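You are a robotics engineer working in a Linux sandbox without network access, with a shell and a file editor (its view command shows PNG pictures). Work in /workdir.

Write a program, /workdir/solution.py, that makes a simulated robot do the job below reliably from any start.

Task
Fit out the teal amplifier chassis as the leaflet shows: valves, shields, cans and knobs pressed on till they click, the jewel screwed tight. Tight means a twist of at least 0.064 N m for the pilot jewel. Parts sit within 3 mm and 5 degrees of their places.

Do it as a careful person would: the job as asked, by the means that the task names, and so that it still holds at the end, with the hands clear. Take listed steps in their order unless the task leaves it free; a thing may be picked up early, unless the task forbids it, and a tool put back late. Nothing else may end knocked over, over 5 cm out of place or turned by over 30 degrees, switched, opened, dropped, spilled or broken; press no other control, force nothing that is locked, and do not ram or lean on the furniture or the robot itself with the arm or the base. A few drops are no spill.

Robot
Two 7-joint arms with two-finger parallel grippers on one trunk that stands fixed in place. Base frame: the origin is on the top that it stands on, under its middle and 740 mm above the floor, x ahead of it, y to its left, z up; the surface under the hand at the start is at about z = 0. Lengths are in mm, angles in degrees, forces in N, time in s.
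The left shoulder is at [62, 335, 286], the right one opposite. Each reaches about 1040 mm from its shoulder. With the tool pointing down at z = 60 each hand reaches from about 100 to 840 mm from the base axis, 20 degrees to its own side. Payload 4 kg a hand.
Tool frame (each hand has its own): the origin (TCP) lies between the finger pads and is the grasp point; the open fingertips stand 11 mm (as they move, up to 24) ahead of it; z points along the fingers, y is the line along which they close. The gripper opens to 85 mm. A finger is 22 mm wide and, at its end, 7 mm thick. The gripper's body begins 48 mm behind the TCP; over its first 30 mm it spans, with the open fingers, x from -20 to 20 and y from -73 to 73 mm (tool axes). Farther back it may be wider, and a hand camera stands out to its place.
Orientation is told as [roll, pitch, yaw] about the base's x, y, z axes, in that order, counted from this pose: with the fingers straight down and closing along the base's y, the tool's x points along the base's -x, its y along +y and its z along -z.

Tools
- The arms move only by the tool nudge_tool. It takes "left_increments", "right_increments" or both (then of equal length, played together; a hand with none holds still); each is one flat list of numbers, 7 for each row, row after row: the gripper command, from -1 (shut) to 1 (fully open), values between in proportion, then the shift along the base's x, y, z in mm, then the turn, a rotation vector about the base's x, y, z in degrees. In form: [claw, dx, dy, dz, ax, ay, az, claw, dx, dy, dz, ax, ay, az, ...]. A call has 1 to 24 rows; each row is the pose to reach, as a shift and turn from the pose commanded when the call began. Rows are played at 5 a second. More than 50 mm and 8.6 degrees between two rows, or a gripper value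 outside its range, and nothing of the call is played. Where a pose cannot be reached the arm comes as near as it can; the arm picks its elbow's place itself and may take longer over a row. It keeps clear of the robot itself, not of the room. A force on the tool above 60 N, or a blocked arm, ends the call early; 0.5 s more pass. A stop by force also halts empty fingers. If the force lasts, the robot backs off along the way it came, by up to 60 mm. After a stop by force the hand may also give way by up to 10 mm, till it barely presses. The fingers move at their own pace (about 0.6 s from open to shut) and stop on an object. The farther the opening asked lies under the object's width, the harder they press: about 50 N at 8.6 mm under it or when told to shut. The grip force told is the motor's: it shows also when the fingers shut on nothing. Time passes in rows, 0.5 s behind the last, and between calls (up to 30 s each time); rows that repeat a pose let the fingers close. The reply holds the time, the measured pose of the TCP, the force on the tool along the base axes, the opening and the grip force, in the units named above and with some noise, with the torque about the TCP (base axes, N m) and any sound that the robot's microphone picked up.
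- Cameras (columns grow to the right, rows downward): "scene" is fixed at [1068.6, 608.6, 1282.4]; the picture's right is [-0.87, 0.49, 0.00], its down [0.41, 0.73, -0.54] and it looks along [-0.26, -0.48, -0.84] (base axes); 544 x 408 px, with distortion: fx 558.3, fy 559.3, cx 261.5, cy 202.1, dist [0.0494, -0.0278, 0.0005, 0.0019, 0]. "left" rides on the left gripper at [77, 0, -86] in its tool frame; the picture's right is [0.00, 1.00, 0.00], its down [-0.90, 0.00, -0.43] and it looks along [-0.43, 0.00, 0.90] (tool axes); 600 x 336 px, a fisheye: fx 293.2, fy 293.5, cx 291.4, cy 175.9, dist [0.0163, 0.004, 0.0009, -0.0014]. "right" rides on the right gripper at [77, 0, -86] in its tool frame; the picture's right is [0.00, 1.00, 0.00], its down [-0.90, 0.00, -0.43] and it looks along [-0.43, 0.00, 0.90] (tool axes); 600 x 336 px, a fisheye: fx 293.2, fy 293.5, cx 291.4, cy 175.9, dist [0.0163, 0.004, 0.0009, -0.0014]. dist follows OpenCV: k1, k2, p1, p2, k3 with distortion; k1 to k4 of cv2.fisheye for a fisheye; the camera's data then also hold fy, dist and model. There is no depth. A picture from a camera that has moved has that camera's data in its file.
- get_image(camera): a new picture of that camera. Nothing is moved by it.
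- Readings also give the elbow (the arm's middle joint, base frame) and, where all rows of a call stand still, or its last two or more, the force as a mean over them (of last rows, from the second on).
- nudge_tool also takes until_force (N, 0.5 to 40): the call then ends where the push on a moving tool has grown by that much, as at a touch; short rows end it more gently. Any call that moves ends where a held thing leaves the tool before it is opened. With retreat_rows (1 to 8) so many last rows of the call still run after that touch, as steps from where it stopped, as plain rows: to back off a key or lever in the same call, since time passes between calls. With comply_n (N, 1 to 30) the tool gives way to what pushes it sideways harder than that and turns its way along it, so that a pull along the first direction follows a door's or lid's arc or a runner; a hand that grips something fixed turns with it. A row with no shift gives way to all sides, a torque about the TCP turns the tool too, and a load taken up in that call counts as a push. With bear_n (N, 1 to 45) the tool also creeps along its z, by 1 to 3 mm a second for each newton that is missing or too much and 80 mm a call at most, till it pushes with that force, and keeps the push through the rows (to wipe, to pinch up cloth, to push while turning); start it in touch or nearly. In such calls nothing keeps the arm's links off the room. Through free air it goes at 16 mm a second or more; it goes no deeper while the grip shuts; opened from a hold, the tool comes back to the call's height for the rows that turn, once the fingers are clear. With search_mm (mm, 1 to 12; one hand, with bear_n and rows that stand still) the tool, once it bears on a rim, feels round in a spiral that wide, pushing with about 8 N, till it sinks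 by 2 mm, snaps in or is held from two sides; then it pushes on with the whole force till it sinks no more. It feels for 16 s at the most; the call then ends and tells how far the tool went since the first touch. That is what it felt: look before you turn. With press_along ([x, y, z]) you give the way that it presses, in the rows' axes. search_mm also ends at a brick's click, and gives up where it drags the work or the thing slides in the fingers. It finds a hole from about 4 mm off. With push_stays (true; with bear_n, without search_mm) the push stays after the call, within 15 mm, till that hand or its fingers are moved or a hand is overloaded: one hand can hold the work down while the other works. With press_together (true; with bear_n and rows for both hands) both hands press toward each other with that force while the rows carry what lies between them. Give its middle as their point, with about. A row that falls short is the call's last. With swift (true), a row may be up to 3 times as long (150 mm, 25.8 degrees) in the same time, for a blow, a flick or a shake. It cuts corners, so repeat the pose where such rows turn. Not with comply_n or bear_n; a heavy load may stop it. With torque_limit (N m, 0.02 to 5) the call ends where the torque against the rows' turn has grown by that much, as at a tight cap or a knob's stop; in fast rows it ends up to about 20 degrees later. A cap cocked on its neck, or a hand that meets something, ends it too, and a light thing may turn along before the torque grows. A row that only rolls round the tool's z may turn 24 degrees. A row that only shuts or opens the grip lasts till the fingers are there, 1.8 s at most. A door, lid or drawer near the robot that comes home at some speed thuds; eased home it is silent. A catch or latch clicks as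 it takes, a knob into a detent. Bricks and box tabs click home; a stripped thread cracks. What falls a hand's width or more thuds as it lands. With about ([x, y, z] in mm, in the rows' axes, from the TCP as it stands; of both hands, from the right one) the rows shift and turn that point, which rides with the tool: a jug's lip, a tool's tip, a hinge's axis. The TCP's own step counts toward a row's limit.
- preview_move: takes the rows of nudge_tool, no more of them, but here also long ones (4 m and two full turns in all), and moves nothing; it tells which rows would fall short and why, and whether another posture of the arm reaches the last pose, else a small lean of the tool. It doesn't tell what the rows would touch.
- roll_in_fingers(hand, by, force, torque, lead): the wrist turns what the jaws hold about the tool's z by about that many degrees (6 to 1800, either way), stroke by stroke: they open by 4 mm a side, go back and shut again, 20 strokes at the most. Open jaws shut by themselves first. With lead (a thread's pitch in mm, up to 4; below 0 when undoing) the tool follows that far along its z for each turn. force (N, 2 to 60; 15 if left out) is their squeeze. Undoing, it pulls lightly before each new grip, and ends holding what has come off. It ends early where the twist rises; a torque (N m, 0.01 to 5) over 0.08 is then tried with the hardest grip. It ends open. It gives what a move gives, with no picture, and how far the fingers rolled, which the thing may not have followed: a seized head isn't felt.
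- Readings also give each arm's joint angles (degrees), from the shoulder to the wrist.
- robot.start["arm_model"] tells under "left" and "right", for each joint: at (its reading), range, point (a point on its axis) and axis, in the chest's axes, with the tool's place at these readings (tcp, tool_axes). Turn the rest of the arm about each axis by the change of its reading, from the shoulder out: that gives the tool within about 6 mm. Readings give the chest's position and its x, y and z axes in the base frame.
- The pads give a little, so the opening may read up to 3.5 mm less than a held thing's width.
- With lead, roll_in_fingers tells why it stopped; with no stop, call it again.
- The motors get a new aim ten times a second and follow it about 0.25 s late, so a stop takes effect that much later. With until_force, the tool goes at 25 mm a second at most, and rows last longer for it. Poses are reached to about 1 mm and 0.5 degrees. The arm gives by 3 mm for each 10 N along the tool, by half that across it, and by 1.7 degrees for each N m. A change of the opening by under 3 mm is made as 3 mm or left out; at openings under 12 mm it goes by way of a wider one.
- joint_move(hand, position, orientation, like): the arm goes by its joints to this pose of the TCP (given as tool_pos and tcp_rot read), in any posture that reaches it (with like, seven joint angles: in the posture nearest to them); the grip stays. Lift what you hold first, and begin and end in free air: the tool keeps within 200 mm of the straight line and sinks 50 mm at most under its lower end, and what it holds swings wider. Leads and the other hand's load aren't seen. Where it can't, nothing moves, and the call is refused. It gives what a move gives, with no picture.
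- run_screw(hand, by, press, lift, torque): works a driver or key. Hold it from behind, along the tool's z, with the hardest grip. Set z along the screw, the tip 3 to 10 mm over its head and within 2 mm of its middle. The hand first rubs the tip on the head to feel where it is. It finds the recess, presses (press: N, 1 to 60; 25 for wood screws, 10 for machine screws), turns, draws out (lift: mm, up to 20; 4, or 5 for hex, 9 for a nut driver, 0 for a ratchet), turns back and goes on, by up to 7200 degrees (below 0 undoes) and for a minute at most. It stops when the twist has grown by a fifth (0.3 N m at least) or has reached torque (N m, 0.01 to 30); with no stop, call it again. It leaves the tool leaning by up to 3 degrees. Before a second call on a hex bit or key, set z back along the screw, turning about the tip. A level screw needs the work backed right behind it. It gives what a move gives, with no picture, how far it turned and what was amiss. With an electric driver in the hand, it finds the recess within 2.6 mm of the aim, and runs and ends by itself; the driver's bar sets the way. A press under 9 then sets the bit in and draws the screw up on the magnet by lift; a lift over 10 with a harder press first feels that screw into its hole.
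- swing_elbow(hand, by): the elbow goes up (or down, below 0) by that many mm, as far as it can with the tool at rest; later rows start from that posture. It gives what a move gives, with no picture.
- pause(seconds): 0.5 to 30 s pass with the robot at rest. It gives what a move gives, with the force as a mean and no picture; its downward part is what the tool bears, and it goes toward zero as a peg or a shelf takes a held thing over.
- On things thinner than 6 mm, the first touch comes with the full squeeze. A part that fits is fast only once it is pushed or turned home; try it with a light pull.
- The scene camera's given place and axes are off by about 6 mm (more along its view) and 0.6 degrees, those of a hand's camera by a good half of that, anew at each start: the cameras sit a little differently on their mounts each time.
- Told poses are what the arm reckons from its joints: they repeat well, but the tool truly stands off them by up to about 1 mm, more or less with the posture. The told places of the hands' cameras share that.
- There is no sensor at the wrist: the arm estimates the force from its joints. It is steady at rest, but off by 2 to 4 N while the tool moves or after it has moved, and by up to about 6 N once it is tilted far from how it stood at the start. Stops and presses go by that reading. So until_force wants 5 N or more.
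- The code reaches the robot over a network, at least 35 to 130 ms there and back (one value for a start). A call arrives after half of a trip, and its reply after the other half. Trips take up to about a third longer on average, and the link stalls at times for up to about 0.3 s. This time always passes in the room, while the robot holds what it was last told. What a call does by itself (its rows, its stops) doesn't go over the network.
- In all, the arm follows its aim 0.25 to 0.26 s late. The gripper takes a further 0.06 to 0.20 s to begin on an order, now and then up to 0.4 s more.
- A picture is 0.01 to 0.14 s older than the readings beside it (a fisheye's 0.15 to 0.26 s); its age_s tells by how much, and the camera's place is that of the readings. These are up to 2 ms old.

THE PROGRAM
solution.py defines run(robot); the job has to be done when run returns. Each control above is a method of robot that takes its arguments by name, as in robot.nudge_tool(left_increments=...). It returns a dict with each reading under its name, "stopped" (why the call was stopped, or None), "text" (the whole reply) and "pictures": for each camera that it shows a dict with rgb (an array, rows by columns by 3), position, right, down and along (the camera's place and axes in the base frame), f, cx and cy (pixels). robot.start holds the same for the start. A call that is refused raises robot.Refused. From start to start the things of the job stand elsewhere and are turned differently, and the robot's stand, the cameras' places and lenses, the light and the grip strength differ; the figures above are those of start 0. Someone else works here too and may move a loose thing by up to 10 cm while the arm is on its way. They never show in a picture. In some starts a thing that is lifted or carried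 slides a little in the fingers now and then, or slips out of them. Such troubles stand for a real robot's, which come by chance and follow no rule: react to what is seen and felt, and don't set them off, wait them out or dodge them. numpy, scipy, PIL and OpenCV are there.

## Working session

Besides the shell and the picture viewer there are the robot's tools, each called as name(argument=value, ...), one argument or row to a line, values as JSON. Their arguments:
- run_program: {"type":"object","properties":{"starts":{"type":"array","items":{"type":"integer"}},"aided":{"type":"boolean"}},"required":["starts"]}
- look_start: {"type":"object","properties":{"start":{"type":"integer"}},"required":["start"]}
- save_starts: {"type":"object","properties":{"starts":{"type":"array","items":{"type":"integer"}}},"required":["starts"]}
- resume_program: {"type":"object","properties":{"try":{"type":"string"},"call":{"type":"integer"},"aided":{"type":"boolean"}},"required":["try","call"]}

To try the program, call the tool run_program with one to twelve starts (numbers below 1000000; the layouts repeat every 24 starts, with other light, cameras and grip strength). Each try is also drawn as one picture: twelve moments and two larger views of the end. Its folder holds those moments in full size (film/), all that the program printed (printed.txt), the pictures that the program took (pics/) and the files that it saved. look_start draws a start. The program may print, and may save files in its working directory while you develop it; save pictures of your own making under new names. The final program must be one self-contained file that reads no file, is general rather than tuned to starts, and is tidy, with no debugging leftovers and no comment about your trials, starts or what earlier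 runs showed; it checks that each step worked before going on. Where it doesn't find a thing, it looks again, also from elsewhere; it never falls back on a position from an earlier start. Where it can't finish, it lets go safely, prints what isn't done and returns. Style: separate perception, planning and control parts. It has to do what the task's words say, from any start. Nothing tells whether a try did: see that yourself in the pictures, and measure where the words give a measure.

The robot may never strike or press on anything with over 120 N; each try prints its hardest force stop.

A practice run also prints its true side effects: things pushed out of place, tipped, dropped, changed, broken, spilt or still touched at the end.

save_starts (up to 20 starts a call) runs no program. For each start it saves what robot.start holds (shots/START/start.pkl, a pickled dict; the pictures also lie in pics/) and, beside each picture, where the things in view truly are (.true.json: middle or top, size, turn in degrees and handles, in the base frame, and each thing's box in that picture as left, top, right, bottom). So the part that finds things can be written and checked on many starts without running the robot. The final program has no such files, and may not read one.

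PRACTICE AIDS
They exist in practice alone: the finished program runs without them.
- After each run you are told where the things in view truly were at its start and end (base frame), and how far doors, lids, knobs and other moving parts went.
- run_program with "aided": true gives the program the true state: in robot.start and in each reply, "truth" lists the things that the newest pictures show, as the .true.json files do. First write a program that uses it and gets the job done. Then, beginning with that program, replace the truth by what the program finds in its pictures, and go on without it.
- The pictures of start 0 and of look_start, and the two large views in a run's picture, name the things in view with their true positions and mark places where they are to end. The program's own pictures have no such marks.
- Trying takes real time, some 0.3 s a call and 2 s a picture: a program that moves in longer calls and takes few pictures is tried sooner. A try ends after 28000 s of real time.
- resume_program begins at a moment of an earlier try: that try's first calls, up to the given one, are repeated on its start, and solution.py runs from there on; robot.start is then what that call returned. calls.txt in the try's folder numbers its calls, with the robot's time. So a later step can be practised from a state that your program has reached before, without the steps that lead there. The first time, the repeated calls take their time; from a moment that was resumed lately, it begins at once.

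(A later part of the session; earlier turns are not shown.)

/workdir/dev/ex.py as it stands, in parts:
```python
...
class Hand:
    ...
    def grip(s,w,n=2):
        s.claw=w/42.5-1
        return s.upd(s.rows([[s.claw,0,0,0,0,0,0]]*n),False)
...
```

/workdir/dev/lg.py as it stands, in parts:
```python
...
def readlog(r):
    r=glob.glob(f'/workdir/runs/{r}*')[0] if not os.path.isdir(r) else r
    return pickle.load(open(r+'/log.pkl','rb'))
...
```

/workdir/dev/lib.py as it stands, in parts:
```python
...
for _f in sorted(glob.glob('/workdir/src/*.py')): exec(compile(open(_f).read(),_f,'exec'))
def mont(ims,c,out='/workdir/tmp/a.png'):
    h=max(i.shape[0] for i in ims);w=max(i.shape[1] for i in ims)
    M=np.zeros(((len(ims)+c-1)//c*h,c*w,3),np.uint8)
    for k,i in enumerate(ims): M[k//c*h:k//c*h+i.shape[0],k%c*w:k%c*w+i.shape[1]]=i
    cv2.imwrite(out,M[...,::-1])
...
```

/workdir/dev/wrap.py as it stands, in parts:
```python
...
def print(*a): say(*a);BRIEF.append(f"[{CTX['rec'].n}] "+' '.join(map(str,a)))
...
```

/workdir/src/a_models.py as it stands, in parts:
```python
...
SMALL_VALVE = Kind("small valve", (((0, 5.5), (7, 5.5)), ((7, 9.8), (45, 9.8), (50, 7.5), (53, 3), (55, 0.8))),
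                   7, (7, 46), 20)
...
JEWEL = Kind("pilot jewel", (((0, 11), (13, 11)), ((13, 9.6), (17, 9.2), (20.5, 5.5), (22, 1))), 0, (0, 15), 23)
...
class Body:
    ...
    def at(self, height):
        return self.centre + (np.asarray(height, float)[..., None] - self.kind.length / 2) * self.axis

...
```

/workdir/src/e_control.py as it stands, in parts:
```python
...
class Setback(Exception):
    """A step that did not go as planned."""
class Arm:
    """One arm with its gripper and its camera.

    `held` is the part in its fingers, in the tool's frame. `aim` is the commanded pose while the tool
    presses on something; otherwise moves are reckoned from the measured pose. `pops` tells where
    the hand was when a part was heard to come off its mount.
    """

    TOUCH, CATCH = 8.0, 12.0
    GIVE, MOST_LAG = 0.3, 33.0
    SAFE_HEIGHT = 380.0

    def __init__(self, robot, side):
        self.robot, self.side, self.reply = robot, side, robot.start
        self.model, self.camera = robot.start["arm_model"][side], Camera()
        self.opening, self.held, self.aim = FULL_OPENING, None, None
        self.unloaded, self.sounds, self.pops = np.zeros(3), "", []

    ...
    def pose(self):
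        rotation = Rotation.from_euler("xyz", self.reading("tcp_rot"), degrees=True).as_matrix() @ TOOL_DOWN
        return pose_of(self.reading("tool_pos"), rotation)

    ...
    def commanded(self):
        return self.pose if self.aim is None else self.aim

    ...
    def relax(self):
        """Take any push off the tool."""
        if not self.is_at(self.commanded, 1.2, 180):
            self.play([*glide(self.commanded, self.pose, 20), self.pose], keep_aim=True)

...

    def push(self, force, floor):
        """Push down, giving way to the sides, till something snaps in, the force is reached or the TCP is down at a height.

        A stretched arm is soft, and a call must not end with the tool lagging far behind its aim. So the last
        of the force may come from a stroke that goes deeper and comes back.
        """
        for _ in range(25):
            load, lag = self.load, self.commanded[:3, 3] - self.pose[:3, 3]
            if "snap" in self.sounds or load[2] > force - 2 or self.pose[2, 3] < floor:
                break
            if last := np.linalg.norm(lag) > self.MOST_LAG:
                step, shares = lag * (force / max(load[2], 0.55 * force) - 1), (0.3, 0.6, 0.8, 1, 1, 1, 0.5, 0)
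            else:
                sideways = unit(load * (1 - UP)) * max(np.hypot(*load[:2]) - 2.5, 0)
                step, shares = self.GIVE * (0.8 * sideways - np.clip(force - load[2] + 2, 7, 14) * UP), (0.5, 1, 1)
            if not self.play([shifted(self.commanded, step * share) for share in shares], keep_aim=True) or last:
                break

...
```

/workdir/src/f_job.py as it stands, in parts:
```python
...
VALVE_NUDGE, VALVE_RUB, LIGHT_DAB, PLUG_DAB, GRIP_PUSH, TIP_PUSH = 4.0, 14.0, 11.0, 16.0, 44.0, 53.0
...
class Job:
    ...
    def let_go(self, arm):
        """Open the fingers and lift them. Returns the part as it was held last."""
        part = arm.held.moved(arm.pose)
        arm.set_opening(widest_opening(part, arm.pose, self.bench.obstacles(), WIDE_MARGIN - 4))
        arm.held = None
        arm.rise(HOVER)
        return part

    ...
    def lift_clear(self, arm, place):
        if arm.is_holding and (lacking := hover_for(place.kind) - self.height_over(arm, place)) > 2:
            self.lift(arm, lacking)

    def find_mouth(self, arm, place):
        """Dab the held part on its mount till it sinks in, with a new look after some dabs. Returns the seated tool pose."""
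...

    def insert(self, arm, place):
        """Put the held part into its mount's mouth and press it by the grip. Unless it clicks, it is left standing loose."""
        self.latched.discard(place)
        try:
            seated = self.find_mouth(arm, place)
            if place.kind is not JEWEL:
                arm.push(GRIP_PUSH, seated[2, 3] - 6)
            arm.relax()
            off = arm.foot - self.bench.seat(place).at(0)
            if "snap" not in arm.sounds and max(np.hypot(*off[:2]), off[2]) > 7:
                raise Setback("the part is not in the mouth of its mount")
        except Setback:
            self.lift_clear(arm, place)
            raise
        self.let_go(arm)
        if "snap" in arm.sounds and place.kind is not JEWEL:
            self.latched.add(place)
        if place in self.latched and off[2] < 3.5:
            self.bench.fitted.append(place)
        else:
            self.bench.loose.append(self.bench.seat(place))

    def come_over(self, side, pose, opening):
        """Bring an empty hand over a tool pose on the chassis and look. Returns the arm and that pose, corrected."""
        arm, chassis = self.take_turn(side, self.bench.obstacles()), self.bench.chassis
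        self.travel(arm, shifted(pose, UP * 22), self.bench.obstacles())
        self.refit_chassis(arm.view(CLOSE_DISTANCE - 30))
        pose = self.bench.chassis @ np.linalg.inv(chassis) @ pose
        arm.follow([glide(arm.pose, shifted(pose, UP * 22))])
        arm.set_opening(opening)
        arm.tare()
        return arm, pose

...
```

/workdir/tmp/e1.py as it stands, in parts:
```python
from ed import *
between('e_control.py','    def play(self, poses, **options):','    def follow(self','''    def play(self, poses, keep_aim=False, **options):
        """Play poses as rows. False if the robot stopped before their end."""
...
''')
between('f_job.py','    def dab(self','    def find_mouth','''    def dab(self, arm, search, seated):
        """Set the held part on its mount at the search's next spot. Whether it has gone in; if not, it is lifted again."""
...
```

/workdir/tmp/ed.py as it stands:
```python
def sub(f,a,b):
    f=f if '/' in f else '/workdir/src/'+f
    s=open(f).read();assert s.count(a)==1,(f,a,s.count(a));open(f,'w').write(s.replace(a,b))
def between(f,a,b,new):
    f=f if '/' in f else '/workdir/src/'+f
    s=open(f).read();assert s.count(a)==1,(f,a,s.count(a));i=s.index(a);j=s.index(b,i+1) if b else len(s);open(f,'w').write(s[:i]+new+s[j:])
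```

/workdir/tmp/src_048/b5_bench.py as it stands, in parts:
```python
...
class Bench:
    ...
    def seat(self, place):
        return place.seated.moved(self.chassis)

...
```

```bash
cd /workdir && cat src/d2_grasps.py; cat tmp/sv.py; cat tmp/hs.py; ls runs | tail -30
```

```text
ROLLS = pose_of(np.zeros(3), turn(UP, np.arange(0, 360, 15)))
HOVER = 45.0
SLIM_MARGIN, WIDE_MARGIN = 6.0, 16.0
SAFE_DEPTH = 5.0
LEAST_GAP, TIGHT_GAP = 1.2, -0.3


@functools.cache
def grips_of(kind):
    """Tool poses in a part's frame that hold it across its axis, and how firm, deep and balanced each hold is."""
    lean, height, past = grid_of(range(-165, 181, 15), np.linspace(*kind.hold, 7), (-1, 2, 5, 10)).T
    rotations, tip = turn([0, 1, 0], lean) @ TOOL_DOWN, tip_ahead(kind.width)
    grips = pose_of(UP * (height - kind.length / 2)[:, None] - rotations[:, :, 2] * (tip - past)[:, None], rotations)
    heights = np.arange(*kind.hold) + 0.5 - kind.length / 2
    line = apply(np.linalg.inv(grips), heights[:, None] * UP)
    touched = (abs(line[..., 0]) < PAD_HALF_WIDTH - 1) & (line[..., 2] < tip - 1) & (line[..., 2] > tip - PAD_LENGTH)
    length = touched.sum(axis=1)
    offset = abs(touched @ heights) / np.maximum(length, 1)
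    shallowness = np.maximum(SAFE_DEPTH - np.max(touched * (tip - line[..., 2]), axis=1), 0)
    room = Obstacles(bodies=[Body(kind, np.zeros(3))]).gap(grips, hand_spheres(2 * kind.radius + SLIM_MARGIN))
    usable = (length >= 7) & (room > 1.5)
    return grips[usable], (4 * np.minimum(length / min(20, len(heights) - 4), 1) - offset / 12 - 1.5 * shallowness)[usable]


def end_grips_of(kind):
    """Tool poses in a part's frame that hold it by its two ends, and how firm each hold is."""
    flip, past, beside = grid_of((-90, 90), (3, 5, 8), (-7, -4, 0, 4, 7)).T
    rotations = turn([1, 0, 0], flip)
    positions = rotations[:, :, 0] * beside[:, None] - rotations[:, :, 2] * (tip_ahead(kind.length) - past)[:, None]
    return pose_of(positions, rotations), past / 4 - abs(beside) / 5


def widest_opening(part, pose, obstacles, margin):
    """The widest opening, up to a margin round a part, for which the hand is about as clear as it can be."""
    openings = np.minimum(part.span(pose[:3, 1]) + np.linspace(margin, SLIM_MARGIN, 7), FULL_OPENING)
    gaps = np.array([obstacles.gap(pose, hand_spheres(opening), 4) for opening in openings])
    return openings[np.argmax(gaps > gaps.max() - 0.8)]


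def sidestepped(part, grasp, obstacles):
    """A grasp of a part that lies on its side, moved a little along the closing line if that gives a finger more room."""
    if max(abs(part.axis[2]), abs(part.axis @ grasp[:3, 1])) > 0.7:
        return grasp
    grasps = shifted(grasp, np.outer((0, -1.3, 1.3), grasp[:3, 1]))
    gaps = obstacles.gap(grasps, hand_spheres(2 * part.kind.radius + SLIM_MARGIN), 4)
    return grasps[np.argmax(gaps > gaps.max() - 0.6)]


class Holds:
    """How well each arm can hold a body in its place with each of some grips, and the tool poses for that."""

    def __init__(self, body, grips, obstacles, hover=HOVER, sides=tuple(SHOULDERS), least_gap=LEAST_GAP):
        self.body, self.merit, self.poses = body, {}, {}
        poses = body.frame @ ROLLS[:, None] @ grips
        lean, slant = angle_between(poses[..., :3, 2], -UP), abs(poses[..., 2, 1])
        ease = {side: np.minimum(Posture(side, poses).ease, Posture(side, shifted(poses, UP * hover)).ease) for side in sides}
        left = (lean < 68) & (slant < 0.72) & (np.max(list(ease.values()), axis=0) > 0)
        span = body.span(poses[0, 0, :3, 1])
        slim, gaps = hand_spheres(span + SLIM_MARGIN), np.zeros((3,) + lean.shape)
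        left[left] = obstacles.gap(poses[left], slim[slim[:, 3] < 1], 2) > least_gap
        gaps[0, left] = obstacles.gap(poses[left], slim, 4)
        left &= gaps[0] > least_gap
        left[left] = is_open_above(poses[left], slim[slim[:, 3] > 7], obstacles)
        wide = hand_spheres(span + WIDE_MARGIN)
        gaps[1, left] = obstacles.gap(poses[left], wide[wide[:, 3] < 4], 4)
        gaps[2, left] = obstacles.gap(poses[left], slim[slim[:, 3] > 4], 10)
        room = gaps[0] / 2.5 + np.maximum(gaps[1], 0) / 4 + (gaps[2] - 10) / 6
        for side in sides:
            able, limb_room = left & (ease[side] > 0), np.full(lean.shape, -np.inf)
            limb_room[able] = limb_gap(side, poses[able], obstacles, 30)
            merit = room + (limb_room - 30) / 8 + np.minimum(ease[side], 15) / 8 - (lean / 45) ** 2 - 5 * slant
            merit[limb_room <= least_gap] = -np.inf
            self.merit[side], self.poses[side] = merit.max(axis=0), poses[merit.argmax(axis=0), np.arange(len(grips))]

    def link(self, other, bonus=0):
        """The best way to carry the body from this place to the other's: (merit, side, grip's number)."""
        totals = {side: merit + other.merit[side] + bonus for side, merit in self.merit.items()}
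        return max((total.max(), side, int(total.argmax())) for side, total in totals.items())


def tool_for(held, goal, tool):
    """The tool pose, turned as little as may be from the present one, that brings a held body to a goal."""
    axis = tool[:3, :3] @ held.axis
    rotation = turn(np.cross(axis, goal.axis), angle_between(axis, goal.axis)) @ tool[:3, :3]
    return pose_of(goal.centre - rotation @ held.centre, rotation)


def plan_press(part, obstacles):
    """The arm, the tool pose and the opening with which the fingertips rest on a standing part's top, or None."""
    opening, leans = 0.6 * part.kind.width, np.arange(-40, 41, 8)
    heights, radii = np.transpose(part.kind.pieces[-1])
    top = np.interp(-opening / 2, -radii, heights) if radii[-1] < opening / 2 else heights[-1]
    rotations = turn([0, 1, 0], leans) @ TOOL_DOWN
    edges = np.column_stack([-np.sign(leans) * PAD_HALF_WIDTH, 0 * leans, np.full(len(leans), tip_ahead(opening))])
    holds = Holds(part, pose_of(UP * (top - part.kind.length / 2) - dot(rotations, edges[:, None]), rotations), obstacles)
    merit, side, grip = holds.link(holds)
    return (side, holds.poses[side][grip], opening) if merit > -np.inf else None


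def plan_strokes(part, obstacles):
    """How to screw a standing part: the arm, the tool pose at the start of each stroke and the stroke's angle, or None.

    A leaning tool rolls about another axis than the part's, so its strokes are short.
    """
    spheres, options = hand_spheres(part.kind.width + 12), []
    for lean, stroke in itertools.product(range(-21, 22, 3), (90, 60, 40, 24, 12)):
        if stroke * lean ** 2 < 5500:
            rotation = turn([0, 1, 0], lean) @ TOOL_DOWN
            grip = pose_of(part.at(4 + abs(lean) / 6) - part.centre - rotation[:, 2] * tip_ahead(part.kind.width), rotation)
            poses = part.frame @ ROLLS[:, None] @ grip @ pose_of(np.zeros(3), turn(UP, np.linspace(-stroke / 2, stroke / 2, 7)))
            gaps = obstacles.gap(poses, spheres[spheres[:, 3] > 4], 8).min(axis=1)
            for side in SHOULDERS:
                ease = np.minimum(Posture(side, poses).ease, Posture(side, shifted(poses, UP * 20)).ease).min(axis=1)
                merits = np.where((gaps > 2) & (ease > 0), gaps + np.minimum(ease, 10) / 3 + stroke / 15 - abs(lean), -np.inf)
                options.append((merits.max(), side, poses[merits.argmax(), 0], stroke))
    best = max(options, key=lambda option: option[0])
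    return best[1:] if best[0] > -np.inf else None


class MouthSearch:
    """The dabs of a part's foot on its mount, and where to dab next. Heights are counted from the seat.

    A socket draws a plug in from some way off, but may let it sink only a little before the catch. So a plug that
    lies a little low and does not click is dabbed aside once, to feel how high the rim is. A shield that is far off is nudged
    toward the mouth by the valve inside it.
    """

    OFFSETS = grid_of(np.arange(-6, 6.1, 0.25), repeat=2)

    def __init__(self, place):
        self.place, self.dabs, self.nudges = place, [], []
        self.reach = 1.0 if place.kind is CAN else 1.6 if place.kind.plug else 0.8

    @property
    def rim(self):
        felt = max((height for _, _, height in self.dabs[-4:]), default=-np.inf)
        if self.place.kind.plug and len(self.dabs) > 1:
            return min(felt, self.place.rim + 4)
        return np.clip(felt, self.place.rim, self.place.rim + 4)

    @property
    def clearance(self):
        return max(self.rim, self.place.rim) + 4

    def is_low(self, height):
        return height < self.rim - 1.8

    def is_in(self, height):
        if self.place.kind.plug:
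            return height < self.rim - (0.45 * (self.place.rim - 3) if len(self.dabs) > 1 else 5.5)
        return height < self.rim - 0.45 * self.place.rim

    def next_spot(self, aim, sideways):
        if len(self.dabs) == 1 and self.is_low(self.dabs[0][2]):
            return aim + 4.5 * unit(sideways)
        spots, chance = aim + self.OFFSETS, (1 + np.sum(self.OFFSETS ** 2, axis=1) / 5) ** -3
        for tried, ended, height in self.dabs:
            away = np.linalg.norm(spots - np.array([tried, ended])[:, None], axis=-1) / self.reach
            chance *= 1 + 1e4 * np.exp(-8 * away[1] ** 2) if self.is_in(height) else 1 - 0.95 * np.exp(-away.min(axis=0) ** 4)
        for tried, direction in self.nudges:
            chance *= np.where((spots - tried) @ direction > 1, 1, 0.05)
        return spots[np.argmax(chance)]
import sys;sys.path.insert(0,'/workdir/dev')
from lg import *
D=readlog(sys.argv[1]);a,b=int(sys.argv[2]),int(sys.argv[3]);name=sys.argv[4]
for e in D['log']:
    if a<=e['n']<=b and 'pic' not in e:
        r=e['r'];s=e['side'];T=tool(r,s);tr=r.get('truth',[])
        c=sorted([t for t in tr if t['name'].startswith(name)],key=lambda t:np.linalg.norm(t['centre']-T[:3,3]))[:1]
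        print(e['n'],e['stack'].split('>')[-1][:9],np.round(T[:3,3],1).tolist(),np.round(r[s+'_tcp_rot']).astype(int).tolist(),'F',np.round(r[s+'_force']).astype(int).tolist(),'w',r[s+'_width'],[(list(map(int,t['centre'])),t.get('tilt')) for t in c],'SNAP'*('snap' in r['text']),(r['stopped'] or '')[8:16]+(r['stopped'] or '')[30:52])
import sys;sys.path.insert(0,'/workdir/dev')
from lg import *
for r in sorted(glob.glob(f'/workdir/runs/{sys.argv[1]}*')):
    if not os.path.exists(r+'/log.pkl'): continue
    D=readlog(r);out=[]
    for e in D['log']:
        h=[l[7:] for l in e['r']['text'].splitlines() if l.startswith('heard') and l!='heard: snap']
        st=e['r'].get('stopped') or ''
        if h or (st and 'as much as was asked' not in st and 'torque' not in st and 'dab' not in e['stack']): out.append(f"   {e['n']} {e['side'][0]} {e['stack']} {h} {st[:110]}")
    print(r[-11:],*out,sep='\n')
047_start121
047_start123
047_start125
048_start126
048_start127
048_start128
048_start129
048_start130
048_start131
048_start132
048_start133
048_start134
048_start135
048_start136
048_start137
049_start135
050_start135
051_start135
052_start135
052_start138
052_start139
052_start140
052_start141
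052_start142
052_start143
052_start144
052_start145
052_start146
052_start159
052_start163
```

```bash
cd /workdir && for s in 146 144; do grep -v '^$' runs/052_start$s/printed.txt | head -20; echo; done; python3 tmp/hs.py 052_start146 | head -30; python3 tmp/hs.py 052_start144 | head; cat tmp/hist.py; cat tmp/cf.py
```

```text
[391] small valve: the part did not click
[399] small valve: the part did not click
[1071] All parts are fitted.
[1071] cpu 164 calls 1071 pics 189 MB 263

[341] small valve: the part slipped out
[412] small valve: no part is at hand
[484] small valve: the part did not click
[492] small valve: the part did not click
[514] small valve: the part has slid in the fingers
[621] valve shield: the part slipped out
[727] valve shield: no part is at hand
[1052] control knob: no part is at hand
[1216] All parts are fitted.
[1216] cpu 275 calls 1216 pics 281 MB 354

52_start146
   390 r fasten>press_top [] stopped in row 3 (right hand): the force on the tool passed its limit at 60 N (the readings are from after the
52_start144
   337 l pick [] stopped in row 4 (left hand): the held thing left the tool; the commanded pose is now the measured one
   618 l pick [] stopped in row 5 (left hand): the held thing left the tool; the commanded pose is now the measured one
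import sys;sys.path.insert(0,'/workdir/dev')
from lg import *
D=readlog(sys.argv[1]);name=sys.argv[2];xy=np.array(list(map(float,sys.argv[3:5])));last=None
for e in D['log']:
    c=[t for t in e['r'].get('truth',[]) if t['name'].startswith(name) and np.linalg.norm(t['centre'][:2]-xy)<8 and t['centre'][2]<112]
    if c:
        s=(list(map(int,c[0]['centre'])),c[0].get('tilt'))
        if s!=last: print(e['n'],e['side'][0],e['stack'],s,[l for l in e['r']['text'].splitlines() if l.startswith('heard')] if 'text' in e['r'] else '')
        last=s
import re,glob,collections,numpy as np
S=collections.defaultdict(list);N=collections.defaultdict(list)
for f in sorted(glob.glob('/workdir/runs/04[36]_*/trace.txt')+glob.glob('/workdir/runs/052_*/trace.txt')+glob.glob('/workdir/runs/033_*/trace.txt')):
    kind=None
    for l in open(f):
        if m:=re.search(r'PICK \w+ (\w+ \w+) .*lean (\d+) grip (\d+).*-> (.*)',l): kind,grip=m[1],int(m[3]);fin='SEAT' in m[4]
        elif 'FASTEN' in l: fin=False
        elif 'pushes' in l and kind and fin:
            P=re.findall(r'\[(-?[\d.]+),(-?[\d.]+),(-?[\d.]+)\]@(-?\d+)/(\d+)(S?)',l)
            if not P: continue
            s=[p for p in P if p[5]]
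            if s: S[kind].append((int(s[0][3]),len(P),grip))
            else: N[kind].append((f[-18:-10],grip,[(p[2],p[3]) for p in P[-3:]]))
for k,v in S.items():
    F=np.array([q[0] for q in v]);print(k,len(v),'force at snap pct',np.percentile(F,[0,25,50,75,90,97,100]).round(),'no snap',len(N[k]),'| dabs>3:',sum(q[1]>3 for q in v))
for k in ('small valve','rectifier valve','power valve'):
    for q in N[k]: print(k[:5],q)
print(sorted(collections.Counter((q[2],q[1]>3) for q in S['small valve']).items()))
```

```bash
cd /workdir && python3 tmp/cf.py | cut -c1-220; python3 tmp/sv.py 052_start146 362 425 small | cut -c1-170
```

```text
power valve 98 force at snap pct [12. 16. 18. 19. 19. 21. 32.] no snap 7 | dabs>3: 16
rectifier valve 49 force at snap pct [12. 16. 17. 18. 19. 20. 21.] no snap 0 | dabs>3: 7
small valve 145 force at snap pct [10. 13. 15. 16. 17. 18. 24.] no snap 6 | dabs>3: 28
valve shield 133 force at snap pct [ 2. 21. 25. 29. 32. 35. 36.] no snap 26 | dabs>3: 24
capacitor can 89 force at snap pct [ 0. 22. 25. 31. 35. 37. 38.] no snap 16 | dabs>3: 23
control knob 184 force at snap pct [15. 24. 28. 32. 36. 38. 39.] no snap 6 | dabs>3: 0
small ('_start83', 60, [('65.5', '16'), ('65.7', '15'), ('65.3', '17')])
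small ('_start98', 60, [('61.7', '15'), ('60.5', '27')])
small ('start122', 60, [('63.8', '17'), ('62.1', '19'), ('63.7', '14')])
small ('start122', 60, [('61.9', '16'), ('61.9', '26'), ('62.1', '44')])
small ('start144', 60, [('61.5', '16'), ('61.4', '28'), ('61.4', '42')])
small ('start146', 60, [('62.6', '16'), ('62.5', '28'), ('61.2', '43')])
power ('_start76', 30, [('71.6', '15'), ('71.7', '15'), ('71.5', '14')])
power ('_start76', 30, [('71.6', '14'), ('71.6', '14'), ('71.6', '16')])
power ('_start80', 60, [('68.3', '15'), ('68.0', '16'), ('67.9', '16')])
power ('_start92', 0, [('67.6', '17'), ('67.8', '17'), ('67.3', '14')])
power ('start138', 45, [('67.4', '15'), ('66.2', '15'), ('67.1', '16')])
power ('start159', 60, [('70.4', '15'), ('70.7', '17'), ('70.8', '14')])
power ('start159', 60, [('70.6', '16'), ('70.4', '15'), ('70.6', '15')])
[((0, False), 11), ((0, True), 3), ((15, False), 6), ((15, True), 1), ((30, False), 4), ((45, False), 24), ((45, True), 3), ((60, False), 72), ((60, True), 21)]
362 dab [568.8, 99.5, 86.2] [0, -61, -105] F [-4, 1, 22] w 19.9 [([564, 81, 91], 2)]  
363 dab [568.8, 99.6, 86.1] [0, -61, -105] F [-5, 2, 25] w 19.9 [([564, 81, 91], 2)]  
364 dab [568.8, 99.6, 87.0] [0, -61, -105] F [0, -1, 2] w 19.9 [([564, 81, 92], 3)]  
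365 insert [568.9, 99.7, 86.2] [0, -62, -105] F [-1, -1, 7] w 19.9 [([564, 81, 91], 3)]  
366 insert [568.9, 99.8, 86.2] [0, -62, -105] F [-3, 1, 14] w 19.9 [([564, 82, 91], 3)]  
367 insert [569.0, 99.8, 86.1] [0, -62, -105] F [-4, 2, 21] w 19.9 [([564, 82, 91], 3)]  
368 insert [569.1, 99.9, 85.9] [0, -63, -105] F [-5, 3, 27] w 19.9 [([564, 82, 91], 4)]  
369 insert [569.2, 100.3, 84.8] [1, -63, -106] F [-5, 4, 33] w 19.9 [([564, 82, 90], 4)]  
370 insert [569.1, 100.4, 84.5] [1, -63, -106] F [-4, 3, 36] w 19.9 [([564, 82, 90], 4)]  
371 insert [568.8, 100.5, 84.1] [2, -63, -107] F [-4, 4, 41] w 19.9 [([564, 83, 90], 5)]  
372 insert [568.7, 100.6, 84.0] [2, -63, -107] F [0, -2, 0] w 19.9 [([564, 83, 90], 5)]  
373 let_go [568.7, 100.6, 83.9] [2, -63, -107] F [0, -2, -1] w 31.7 [([565, 85, 90], 10)]  
374 let_go [568.9, 100.5, 129.9] [2, -63, -107] F [0, -1, -2] w 31.7 [([565, 85, 90], 10)]  
375 travel [479.9, 559.8, 309.6] [0, 0, -180] F [0, -1, 1] w 31.7 [([565, 85, 90], 10)]  
376 travel [554.5, 4.7, 173.4] [0, 0, -21] F [0, -1, 0] w 48.7 [([565, 85, 90], 10)]  
377 travel [564.3, 80.4, 155.8] [0, 0, 0] F [0, -2, 0] w 48.7 [([565, 85, 90], 10)]  
379 come_over [564.3, 80.3, 155.9] [0, 0, 0] F [0, -2, -1] w 48.7 [([565, 85, 90], 10)]  
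380 come_over [564.3, 80.3, 155.9] [0, 0, 0] F [0, -2, -1] w 12.0 [([565, 85, 90], 10)]  
381 press_top [565.6, 82.2, 140.2] [0, 0, 0] F [0, 1, 1] w 12.0 [([565, 85, 90], 11)]  in row 1: the force on the too
382 press_top [564.6, 82.2, 140.0] [0, 0, 0] F [-1, 1, 6] w 12.0 [([565, 85, 90], 11)]  
383 press_top [565.8, 83.2, 139.6] [1, 0, 0] F [0, 1, 10] w 12.0 [([565, 86, 90], 13)]  
384 press_top [566.7, 84.3, 138.8] [1, 0, 0] F [0, 0, 15] w 12.0 [([566, 86, 89], 15)]  
385 press_top [567.0, 85.4, 138.1] [1, 0, 0] F [-1, 1, 19] w 12.0 [([566, 87, 89], 16)]  
386 press_top [567.6, 87.3, 137.5] [2, -1, 0] F [0, 1, 23] w 12.5 [([566, 88, 89], 19)]  
387 press_top [567.5, 92.1, 136.3] [2, -1, 0] F [3, 9, 25] w 12.7 [([566, 91, 89], 25)]  
388 press_top [568.6, 97.2, 133.3] [3, -1, 0] F [3, 13, 21] w 13.2 [([567, 93, 87], 32)]  
389 press_top [570.0, 101.3, 131.0] [3, -1, 0] F [3, 13, 25] w 13.2 [([567, 95, 87], 38)]  
390 press_top [567.6, 89.3, 109.1] [0, 0, 0] F [0, -1, 3] w 10.8 [([570, 93, 75], 90)]  in row 3 the force on the tool
391 press_top [567.6, 90.0, 153.0] [0, 0, 0] F [-2, -1, -2] w 10.8 [([625, 78, 86], 0)]  
392 clear_han [567.6, 90.0, 153.0] [0, 0, 0] F [-3, -1, -2] w 29.5 [([625, 78, 86], 0)]  
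393 clear_han [567.3, 89.9, 242.7] [0, 0, 0] F [1, 0, 0] w 29.5 [([625, 78, 86], 0)]  
394 travel [564.1, 81.0, 155.9] [0, 0, 0] F [0, -1, 1] w 29.5 [([625, 78, 86], 0)]  
396 come_over [564.6, 80.4, 155.4] [0, 0, 0] F [0, -1, 1] w 29.5 [([625, 78, 86], 0)]  
397 come_over [564.6, 80.5, 155.2] [0, 0, 0] F [0, -1, 1] w 11.5 [([625, 78, 86], 0)]  
398 press_top [564.3, 81.5, 122.9] [0, 0, 0] F [1, 0, 4] w 11.5 [([593, 101, 67], 91)]  
399 press_top [564.5, 81.3, 168.7] [0, 0, 0] F [0, 1, 0] w 11.5 [([625, 78, 86], 0)]  
400 clear_han [564.5, 81.2, 168.6] [0, 0, 0] F [0, 1, 0] w 29.5 [([625, 78, 86], 0)]  
401 clear_han [564.2, 80.7, 258.5] [0, 0, 0] F [-1, -2, 1] w 29.5 [([625, 78, 86], 0)]  
402 travel [560.5, 60.2, 182.8] [-10, -1, -153] F [-2, -1, 1] w 29.5 [([625, 78, 86], 0)]  
403 travel [560.4, 59.0, 182.8] [-10, -1, -153] F [0, 2, 0] w 29.5 [([625, 78, 86], 0)]  
405 travel [538.0, 76.0, 181.3] [13, 1, -115] F [1, -1, 1] w 29.5 [([625, 78, 86], 0)]  
407 travel [533.0, 44.0, 173.4] [29, -4, -51] F [1, 1, 1] w 29.5 [([625, 78, 86], 0)]  
409 travel [480.4, -560.7, 309.0] [0, 0, -180] F [1, 1, -1] w 29.5 [([625, 78, 86], 0)]  
410 pick [479.9, 559.8, 309.4] [0, 0, -180] F [0, -1, 1] w 41.5 [([593, 101, 67], 91)]  
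411 travel [592.6, 109.7, 130.9] [0, 30, 95] F [0, 0, 0] w 41.5 [([625, 78, 86], 0)]  
412 travel [592.4, 109.7, 131.1] [0, 30, 95] F [2, 0, 0] w 41.5 [([625, 78, 86], 0)]  
414 pick [592.4, 109.7, 86.5] [0, 30, 95] F [0, -2, 0] w 41.5 [([593, 101, 67], 91)]  
415 pick [592.1, 109.8, 86.6] [0, 30, 95] F [0, -2, 0] w 19.9 [([592, 101, 67], 91)]  
416 lift [591.5, 109.8, 131.5] [0, 30, 95] F [0, -1, -3] w 19.9 [([592, 101, 112], 91)]  
417 travel [569.9, 100.1, 192.4] [12, -58, -119] F [0, -3, -2] w 19.9 [([565, 81, 183], 7)]  
418 travel [569.7, 100.1, 196.0] [0, -60, -105] F [0, -2, -3] w 19.9 [([564, 81, 187], 1)]  
420 travel [569.5, 99.7, 117.7] [0, -60, -105] F [0, -1, -2] w 19.9 [([564, 81, 109], 1)]  
422 dab [569.6, 99.8, 106.6] [0, -60, -105] F [0, -1, -2] w 19.9 [([564, 81, 98], 1)]  
423 dab [569.4, 99.9, 102.5] [0, -60, -105] F [1, -1, -2] w 19.9 [([564, 81, 94], 1)]  
424 dab [569.2, 99.6, 100.6] [0, -60, -105] F [-1, 0, 3] w 19.9 [([564, 80, 92], 1)]  
425 dab [569.2, 99.7, 100.1] [0, -60, -105] F [-2, 1, 7] w 19.9 [([564, 80, 91], 1)]  
```

```bash
cd /workdir && python3 tmp/sv.py 052_start146 345 362 small | cut -c1-150; echo; python3 tmp/sv.py 052_start146 426 446 small | cut -c1-150; grep -n "pushes" runs/052_start146/trace.txt | sed -n 4,8p | cut -c1-400;  grep -n "pushes" runs/052_start144/trace.txt | sed -n 4,9p | cut -c1-400
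```

```text
345 dab [568.4, 99.2, 86.2] [1, -61, -106] F [-4, 2, 24] w 19.9 [([564, 81, 91], 1)]  
346 dab [568.6, 99.2, 87.7] [1, -61, -105] F [-2, 0, 0] w 19.9 [([564, 81, 92], 1)]  
347 lift [568.6, 99.2, 87.7] [0, -61, -105] F [-3, 0, -1] w 19.9 [([564, 81, 92], 1)]  
348 lift [569.2, 99.5, 95.2] [1, -61, -105] F [0, -1, -2] w 19.9 [([564, 81, 100], 1)]  
349 dab [574.4, 98.2, 94.6] [0, -60, -105] F [0, -2, -1] w 19.9 [([569, 80, 98], 0)]  
350 dab [573.8, 98.3, 89.4] [0, -60, -105] F [0, -2, -1] w 19.9 [([569, 80, 93], 1)]  
351 dab [574.2, 97.9, 88.4] [0, -60, -105] F [-1, -1, 4] w 19.9 [([569, 79, 93], 0)]  
352 dab [575.1, 97.4, 88.3] [1, -60, -105] F [-2, 0, 9] w 19.9 [([570, 79, 93], 0)]  
353 dab [575.2, 97.4, 88.3] [1, -60, -106] F [-2, 1, 14] w 19.9 [([570, 79, 93], 1)]  
354 dab [575.7, 97.2, 88.5] [1, -60, -106] F [-1, -1, -2] w 19.9 [([571, 79, 93], 1)]  
355 lift [575.6, 97.5, 93.4] [1, -60, -106] F [0, -2, -2] w 19.9 [([571, 79, 98], 1)]  
356 dab [568.2, 100.5, 93.7] [0, -60, -105] F [0, -3, -1] w 19.9 [([563, 82, 98], 1)]  
357 dab [568.3, 100.7, 89.3] [0, -60, -105] F [0, -2, 0] w 19.9 [([563, 82, 94], 1)]  
358 dab [568.6, 99.3, 87.5] [0, -60, -105] F [1, -3, 2] w 19.9 [([564, 81, 92], 1)]  
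359 dab [568.8, 99.3, 86.5] [0, -60, -105] F [-2, -1, 8] w 19.9 [([564, 81, 91], 2)]  
360 dab [568.8, 99.3, 86.5] [0, -61, -105] F [-3, 0, 10] w 19.9 [([564, 81, 91], 2)]  
361 dab [568.8, 99.4, 86.4] [0, -61, -105] F [-4, 0, 14] w 19.9 [([564, 81, 91], 2)]  
362 dab [568.8, 99.5, 86.2] [0, -61, -105] F [-4, 1, 22] w 19.9 [([564, 81, 91], 2)]  

426 dab [569.2, 99.7, 98.0] [0, -60, -105] F [-3, 2, 10] w 19.9 [([564, 81, 90], 2)]  
427 dab [569.1, 99.8, 97.6] [0, -61, -105] F [-2, 1, 12] w 19.9 [([564, 81, 89], 2)]  
428 dab [568.8, 99.4, 94.0] [0, -61, -105] F [-3, 0, 13] w 19.9 [([564, 80, 86], 1)] SNAP 
429 dab [568.8, 99.4, 94.0] [0, -61, -105] F [1, -2, -1] w 19.9 [([564, 80, 86], 1)]  
430 let_go [568.8, 99.5, 93.9] [0, -61, -105] F [1, -2, -1] w 31.2 [([564, 80, 86], 1)]  
431 let_go [568.8, 99.6, 139.4] [1, -61, -106] F [0, -3, -3] w 31.2 [([564, 80, 86], 1)]  
432 travel [565.9, 527.1, 107.1] [0, -29, -120] F [-2, -2, 1] w 31.2 [([564, 80, 86], 1)]  
434 travel [523.2, 473.4, 106.9] [16, 3, -84] F [1, 0, 1] w 31.2 [([564, 80, 86], 1)]  
436 travel [541.8, 445.1, 91.4] [-23, -19, 124] F [2, 0, 2] w 31.2 [([564, 80, 86], 1)]  
437 travel [556.2, 419.9, 78.5] [48, 6, -11] F [1, 1, 3] w 31.2 [([564, 80, 86], 1)]  
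439 pick [556.2, 419.9, 78.5] [48, 6, -11] F [1, 1, 3] w 49.2 [([564, 80, 86], 1)]  
440 travel [550.8, 466.3, 77.1] [3, -9, 133] F [0, -1, 2] w 49.2 [([564, 80, 86], 1)]  
441 travel [547.5, 497.8, 77.7] [0, -30, -125] F [0, -2, 0] w 49.2 [([564, 80, 86], 1)]  
443 pick [548.6, 497.4, 31.8] [0, -30, -125] F [0, -1, 2] w 49.2 [([564, 80, 86], 1)]  
444 pick [548.7, 497.5, 32.0] [0, -30, -125] F [0, -1, 2] w 26.9 [([564, 80, 86], 1)]  
445 pick [548.4, 497.8, 98.4] [0, -30, -125] F [1, -1, 0] w 26.9 [([564, 80, 86], 1)]  
446 travel [683.4, 94.5, 188.2] [0, 60, 106] F [2, -1, -3] w 26.9 [([687, 77, 86], 0)]  
26:[262 t544]   pushes 3 [0.3,2.4,61.4]@16/5 [0.4,2.6,57.8]@16/3S [0.4,2.7,57.9]@1/0S
31:[292 t615]   pushes 3 [62.5,2.6,61.1]@14/5 [62.6,2.9,57.2]@15/3S [62.6,3.0,57.2]@2/1S
38:[373 t755]   pushes 6 [125.0,2.8,62.7]@16/5 [125.0,2.9,62.5]@27/4 [118.1,4.2,64.4]@16/2 [124.9,2.4,62.6]@16/3 [124.9,2.4,62.5]@28/5 [125.0,2.4,61.2]@43/6
41:[390 t786]   pushes 1 109.1@4/1
46:[398 t800]   pushes 1 122.9@3/1
24:[245 t497]   pushes 3 [123.7,1.6,59.7]@15/6 [124.2,2.1,56.7]@16/2S [124.2,2.0,56.7]@0/2S
31:[297 t597]   pushes 3 [63.2,2.2,62.3]@14/4 [63.6,2.1,58.7]@16/4S [63.7,2.1,58.7]@3/2S
44:[473 t922]   pushes 6 [1.4,2.3,61.4]@17/4 [1.4,2.3,61.3]@27/5 [3.1,-3.1,64.6]@15/3 [1.9,2.4,61.5]@16/4 [1.9,2.4,61.4]@28/6 [1.7,2.3,61.4]@42/6
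47:[483 t942]   pushes 1 123.8@2/1
52:[491 t955]   pushes 1 123.7@0/1
64:[549 t1073]   pushes 3 [-0.3,0.9,61.3]@15/5 [-0.1,1.0,57.7]@16/3S [-0.1,1.0,57.7]@1/1S
```

```bash
cd /workdir && cat > tmp/lo.py <<'E'
import re,glob,collections,numpy as np
XY=np.array([(-56,66),(12,66),(80,66),(0,2),(62,2),(124,2),(-140,-4),(-72,-4),(-140,-66),(-50,-62),(12,-62),(74,-62),(136,-62)])
S=collections.defaultdict(list)
for f in sorted(glob.glob('/workdir/runs/04[36]_*/trace.txt')+glob.glob('/workdir/runs/052_*/trace.txt')+glob.glob('/workdir/runs/033_*/trace.txt')):
    kind=None
    for l in open(f):
        if m:=re.search(r'PICK \w+ (\w+ \w+) .*lean (\d+) grip (\d+).*-> (.*)',l): kind,grip=m[1],int(m[3]);fin='SEAT' in m[4]
        elif 'FASTEN' in l: fin=False
        elif 'pushes' in l and kind and fin:
            P=re.findall(r'\[(-?[\d.]+),(-?[\d.]+),(-?[\d.]+)\]@(-?\d+)/(\d+)(S?)',l)
            if P and P[-1][5]:
                p=np.array(P[-1][:3],float);S[kind].append((np.linalg.norm(XY-p[:2],axis=1).min(),p[2],f[-22:-10],grip))
for k,v in S.items():
    d=np.array([q[0] for q in v]);print(k,len(v),np.percentile(d,[50,75,90,97,100]).round(1),[(round(float(q[0]),1),float(q[1]),q[2],q[3]) for q in v if q[0]>4])
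E
python3 tmp/lo.py | cut -c1-700; cat tmp/pt.py; python3 tmp/pt.py 052 | cut -c1-200
```

```text
power valve 98 [1.3 1.8 2.7 4.4 6.1] [(4.4, 56.4, '/033_start73', 60), (4.5, 60.1, '/033_start76', 30), (4.2, 56.9, '/033_start80', 60), (5.0, 57.7, '/043_start92', 0), (6.1, 57.4, '052_start138', 45)]
rectifier valve 49 [1.2 1.6 2.  2.3 4.6] [(4.6, 58.6, '/033_start80', 60)]
small valve 145 [1.1 1.4 1.9 2.4 3.2] []
valve shield 133 [1.3 2.  2.4 3.3 4.9] [(4.9, 56.9, '/033_start80', 30), (4.7, 57.0, '/033_start82', 15), (4.1, 57.8, '/043_start95', 60)]
capacitor can 89 [1.3 1.7 2.6 3.9 4.5] [(4.5, 58.5, '/033_start80', 60), (4.3, 56.1, '/043_start92', 60)]
control knob 184 [1.2 1.7 2.2 3.  5. ] [(4.5, 55.6, '/033_start76', 0), (5.0, 60.7, '/033_start81', 30), (4.6, 59.2, '/033_start82', 0), (4.3, 59.5, '/033_start82', 0)]
import sys;sys.path.insert(0,'/workdir/dev')
from lg import *
for r in sorted(glob.glob('/workdir/runs/'+sys.argv[1]+'*')):
    if not os.path.exists(r+'/log.pkl'): continue
    L=readlog(r)['log'];i=0
    while i<len(L):
        if L[i]['stack'].endswith('press_top') and L[i-1]['stack'].endswith('come_over'):
            s=L[i]['side'];j=i
            while j<len(L) and L[j]['stack'].endswith('press_top'): j+=1
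            z0=L[i-1]['r'][s+'_tool_pos'][2]-22;T=tool(L[i-1]['r'],s);F0=L[i-1]['r'][s+'_force'][2]
            seq=[(e['r'][s+'_tool_pos'][2]-z0,e['r'][s+'_force'][2]-F0,'snap' in e['r']['text'],(e['r']['stopped'] or '')) for e in L[i:j-1]]
            tr=lambda e:sorted([t for t in e['r'].get('truth',[]) if 'chassis' not in t['name']],key=lambda t:np.linalg.norm(np.subtract(t['centre'],apply(T,[(0,0,24)])[0])[:2]))[:2]
            a,b=tr(L[i-1]),tr(L[j-1])
            if seq: print(r[-12:],L[i]['n'],f"lean {angle_between(T[:3,2],-UP):.0f} w{L[i]['r'][s+'_width']:.0f}",f"first {seq[0][0]:.1f} min {min(q[0] for q in seq):.1f} last {seq[-1][0]:.1f} Fmax {max(q[1] for q in seq):.0f}",'SNAP' if any(q[2] for q in seq) else '', 'BLOCK' if 'blocked' in seq[-1][3] else '',[(t['name'][:9],t['centre'][2]) for t in a[:1]],[t['centre'][2] for t in b[:1]])
            i=j
        i+=1
052_start140 477 lean 0 w16 first -0.1 min -1.4 last -1.1 Fmax 34 SNAP  [('valve shi', 89.0)] [86.0]
052_start144 483 lean 0 w12 first -8.9 min -8.9 last -8.9 Fmax 2   [('small val', 67.0)] [67.0]
052_start144 491 lean 0 w12 first -9.5 min -9.5 last -9.5 Fmax 0   [('small val', 67.0)] [67.0]
052_start145 435 lean 0 w17 first -0.1 min -1.8 last -1.3 Fmax 34 SNAP  [('small val', 86.0)] [88.0]
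052_start146 381 lean 0 w12 first 6.3 min -24.8 last -24.8 Fmax 26   [('small val', 90.0)] [67.0]
052_start146 398 lean 0 w12 first -10.3 min -10.3 last -10.3 Fmax 3   [('small val', 67.0)] [67.0]
```

```bash
cd /workdir && cp -r src tmp/src_052 && cat > tmp/e60.py <<'E'
import sys;sys.path.insert(0,'/workdir/tmp')
from ed import *
between('f_job.py','    def insert(self, arm, place):','    def come_over(','''    def insert(self, arm, place):
        """Put the held part into its mount's mouth and press it by the grip.

        Unless it clicks in squarely, it is left standing there for the fingertips. A small valve would topple, so it
        is taken out again.
        """
        self.latched.discard(place)
        try:
            seated = self.find_mouth(arm, place)
            if place.kind is not JEWEL:
                arm.push(GRIP_PUSH, seated[2, 3] - 6)
            arm.relax()
            off = arm.foot - self.bench.seat(place).at(0)
            aside, clicked = np.hypot(*off[:2]), "snap" in arm.sounds
            if not clicked and (place.kind is SMALL_VALVE or max(aside, off[2]) > 7):
                raise Setback("the part does not go into its mount")
        except Setback:
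            self.lift_clear(arm, place)
            raise
        self.let_go(arm)
        if "snap" in arm.sounds and place.kind is not JEWEL:
            self.latched.add(place)
        if place in self.latched and off[2] < 3.5 and aside < 5.5:
            self.bench.fitted.append(place)
        else:
            self.bench.loose.append(self.bench.seat(place))

''')
sub('f_job.py','''            aside, clicked = np.hypot(*off[:2]), "snap" in arm.sounds
            if not clicked and (''','''            aside = np.hypot(*off[:2])
            if "snap" not in arm.sounds and (''')
between('e_control.py','    def push(self, force, floor):','            if last :=','''    def push(self, force, floor):
        """Push down, giving way to the sides, till something snaps in, the force is reached, the TCP is down at a height
        or the tool skids off.

        A stretched arm is soft, and a call must not end with the tool lagging far behind its aim. So the last
        of the force may come from a stroke that goes deeper and comes back.
        """
        start = self.pose[:2, 3]
        for _ in range(25):
            load, lag, skid = self.load, self.commanded[:3, 3] - self.pose[:3, 3], np.linalg.norm(self.pose[:2, 3] - start)
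            if "snap" in self.sounds or load[2] > force - 2 or self.pose[2, 3] < floor or skid > self.MOST_SKID:
                break
''')
sub('e_control.py','GIVE, MOST_LAG = 0.3, 33.0','GIVE, MOST_LAG, MOST_SKID = 0.3, 33.0, 8.0')
E
python3 tmp/e60.py && cat > tmp/sk.py <<'E'
import sys;sys.path.insert(0,'/workdir/dev')
from lg import *
import collections
S=collections.defaultdict(list)
for r in sorted(glob.glob('/workdir/runs/04[36]_*')+glob.glob('/workdir/runs/05[12]_*')+glob.glob('/workdir/runs/04[01]_*')):
    if not os.path.exists(r+'/log.pkl'): continue
    L=[e for e in readlog(r)['log'] if 'pic' not in e];i=1
    while i<len(L):
        w=L[i]['stack'].split('>')[-1]
        if w in('press_top','insert','dab'):
            s=L[i]['side'];j=i
            # a run of calls with rising load
            while j<len(L) and L[j]['stack']==L[i]['stack'] and 'snap' not in L[j]['r']['text'] and (j==i or L[j]['r'][s+'_force'][2]>L[j-1]['r'][s+'_force'][2]-2): j+=1
            if j<len(L) and L[j]['stack']==L[i]['stack'] and 'snap' in L[j]['r']['text'] and j>i:
                P=np.array([e['r'][s+'_tool_pos'][:2] for e in L[i:j] if e['r'][s+'_force'][2]>2] or [[0,0]])
                S[w].append((float(np.linalg.norm(P-P[0],axis=1).max()),r[-12:],L[i]['n']))
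            i=max(j,i+1)
        else: i+=1
for k,v in S.items(): print(k,len(v),np.percentile([q[0] for q in v],[50,90,99,100]).round(1),[q for q in v if q[0]>5])
E
python3 tmp/sk.py | cut -c1-600; cat dev/wrap.py | head -120; cat dev/x_look.py | head -60
```

```text
insert 247 [0.3 0.6 1.6 2.8] []
dab 249 [0.4 1.3 2.  2.9] []
press_top 13 [1.9 3.2 3.5 3.5] []
# ---- dev recorder ----
import pickle,traceback,inspect,time as _time
CAP=1700;TAIL=500;_run=run;LOG=[];PICS=[];CTX={}
def _r(v,n=1): return np.round(np.asarray(v,float),n).tolist()
def _stack(): return '>'.join(f.function for f in inspect.stack(0)[::-1] if f.function in Job.__dict__ and f.function not in('work','advance'))
class Rec:
    def __init__(s,robot): s.r=robot;s.start=robot.start;s.Refused=robot.Refused;s.n=0;s.last=robot.start
    def __getattr__(s,name):
        def f(**k):
            if s.n>=CAP: raise KeyboardInterrupt('call cap')
            r=getattr(s.r,name)(**k);s.n+=1;side=k.get('camera') or k.get('hand') or ('left' if 'left_increments' in k else 'right')
            e=dict(n=s.n,name=name,side=side,stack=_stack(),k=k,r={a:b for a,b in r.items() if a!='pictures'})
            job=CTX['job'];arm=job.arms[side]
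            if name=='get_image':
                p=dict(r['pictures'][side]);p['jpg']=cv2.imencode('.jpg',p.pop('rgb')[...,::-1],[cv2.IMWRITE_JPEG_QUALITY,97,cv2.IMWRITE_JPEG_SAMPLING_FACTOR,cv2.IMWRITE_JPEG_SAMPLING_FACTOR_444])[1]
                b=lambda q:(q.kind.name,q.centre,q.axis,q.sureness,q.evidence)
                e.update(pic=p,tool=arm.pose,width=arm.reading('width'),mount=arm.camera.mount,held=b(arm.held) if arm.held else None,loose=[b(q) for q in job.bench.loose],chassis=job.bench.chassis,board=job.bench.board,scenery=job.bench.scenery,fitted=[(q.kind.name,q.xy) for q in job.bench.fitted])
            else: s.last=r
            LOG.append(e);return r
        return f
TRACE=open('trace.txt','w');_print=print;BRIEF=[]
def say(*a): _print(f"[{CTX['rec'].n} t{CTX['rec'].last['time']:.0f}]",*a,file=TRACE,flush=True)
def print(*a): say(*a);BRIEF.append(f"[{CTX['rec'].n}] "+' '.join(map(str,a)))
def _truth(kind,centre):
    for e in LOG[::-1][:1]:
        c=[t for t in e['r'].get('truth',[]) if t['name']==kind.name]
        c=[t for t in c if np.linalg.norm(t['centre']-centre)<130]
        if c: return min(c,key=lambda t:np.linalg.norm(t['centre']-centre))
def _wrap(cls,name,before=None,after=None):
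    g=getattr(cls,name)
    def f(self,*a,**k):
        st=before(self,*a,**k) if before else None
        r=g(self,*a,**k)
        if after: after(self,r,st,*a,**k)
        return r
    setattr(cls,name,f)
def _err(b):
    t=_truth(b.kind,b.centre)
    return f"err {_r(b.centre-t['centre'])} tilt {b.tilt:.0f}/{t['tilt']}" if t else ''
def _pick(s,m):
    g=np.linalg.inv(m.part.frame)@m.grasp
    say('PICK',m.side,m.part.kind.name,_r(m.part.centre,0),_err(m.part),f"sure {m.part.sureness:.1f} lean {angle_between(m.grasp[:3,2],-UP):.0f} grip {angle_between(g[:3,2],-UP):.0f} merit {m.merit:.1f} ->",'SEAT' if m.final else ('UP' if m.goal.tilt<1 else 'LIE',_r(m.goal.centre,0)))
_wrap(Job,'pick',_pick)
_fh=find_slide
def find_slide(part,view):
    d=_fh(part,view);say('  held',_err(part),f'| SLIDE {d}' if d else '');return d
def _foot(arm): return _r(apply(np.linalg.inv(CTX['job'].bench.chassis),[arm.held.moved(arm.pose).at(0)])[0]) if arm.held else None
def _push(s,r,st,f,floor):
    F=s.reading('force')-s.unloaded
    CTX.setdefault('td',[]).append(f"{_foot(s) or _r(s.pose[2,3])}@{F[2]:.0f}/{np.hypot(*F[:2]):.0f}{'S' if 'snap' in s.sounds else ''}".replace(' ',''))
def _flush(*a,**k):
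    if CTX.get('td'): t=CTX.pop('td');say('  pushes',len(t),*(t if len(t)<9 else t[:3]+['..']+t[-4:]))
    if CTX.get('ro'): t=CTX.pop('ro');say('  rolls',len(t),sum(a for a,b in t),[(a,i) for i,(a,b) in enumerate(t) if b])
_wrap(Arm,'push',None,_push)
_wrap(Arm,'rise',_flush)
_wrap(Arm,'untangle',lambda s:say('  UNTANGLE',s.side,_r(s.reading('joint angles'),0),round(s.sag)))
_wrap(Arm,'feel_round',None,lambda s,r,st,*a:CTX.setdefault('td',[]).append(f"spiral{_foot(s)}".replace(' ','')))
_wrap(Arm,'roll',None,lambda s,r,st,*a,**k:CTX.setdefault('ro',[]).append(r))
_wrap(Job,'fasten',lambda s,p,q:say('  FASTEN',p.kind.name,p.xy,'top',p.seat+p.kind.length))
_wrap(Arm,'lift_to',None,lambda s,r,st,h:CTX.setdefault('td',[]).append('CAUGHT') if not r else None)
_wrap(Job,'line_up',_flush)
_wrap(Job,'recover',_flush)
_wrap(Job,'recover',lambda s:say('  RECOVER',[(a.side,a.reply['stopped'],a.sounds) for a in s.arms.values() if a.reply['stopped'] or a.sounds]))
_wrap(Job,'survey',None,lambda s,r,st:say('  survey',s.counted,len(s.bench.fitted)))
_wrap(Bench,'refit_chassis',lambda s,v:s.chassis,lambda s,r,st,v:say('  refit',r,_r(apply(np.linalg.inv(st)@s.chassis,[(*CTX['place'].xy,0)])[0][:2]-CTX['place'].xy),_r(heading_of(s.chassis[:3,0]))))
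_wrap(Job,'advance',lambda s,p:CTX.update(place=p))
_wrap(Job,'get_to_know_bench',None,lambda s,r,st:say('chassis',_r(s.bench.chassis[:2,3]),_r(heading_of(s.bench.chassis[:3,0])),len(s.bench.scenery),s.bench.part_count))
_wrap(Job,'__init__',None,lambda s,r,st,*a:CTX.update(job=s))
def run(robot):
    CTX['rec']=Rec(robot);t=_time.process_time()
    try: _run(CTX['rec'])
    except KeyboardInterrupt: print('CAP')
    except BaseException: print(traceback.format_exc())
    print('cpu',round(_time.process_time()-t),'calls',len(LOG),'pics',sum('pic' in e for e in LOG),'MB',__import__('resource').getrusage(0).ru_maxrss//1000)
    _print("\n".join(BRIEF)[-TAIL:])
    pickle.dump(dict(log=LOG,start={k:v for k,v in robot.start.items() if k!='pictures'}),open('log.pkl','wb'))
CAP=520;TAIL=1500
def _run(robot):
    s=robot.start
    if 'arm_model' not in s: s['arm_model']=pickle.load(open('/workdir/shots/15/start.pkl','rb'))['arm_model']
    J=Job(robot);a=J.arms['right'];a.opening=22;home=a.pose
    a.rise(8);a.tare();a.feel_to(shifted(home,UP*-10),2);a.push(37,0)
    lag=a.commanded[:3,3]-a.pose[:3,3];F=a.load[2];step=lag*(53/F-1)
    a.play([shifted(a.commanded,step*k) for k in (0.3,0.6,0.8,1,1,1,0.5,0)],keep_aim=True,until_force=float(49-F))
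    print('pulse',_r(lag),_r(F),_r(step),a.reply['stopped'],_r(a.pose[:3,3]))
    a.rise(120)
    J.work()
```

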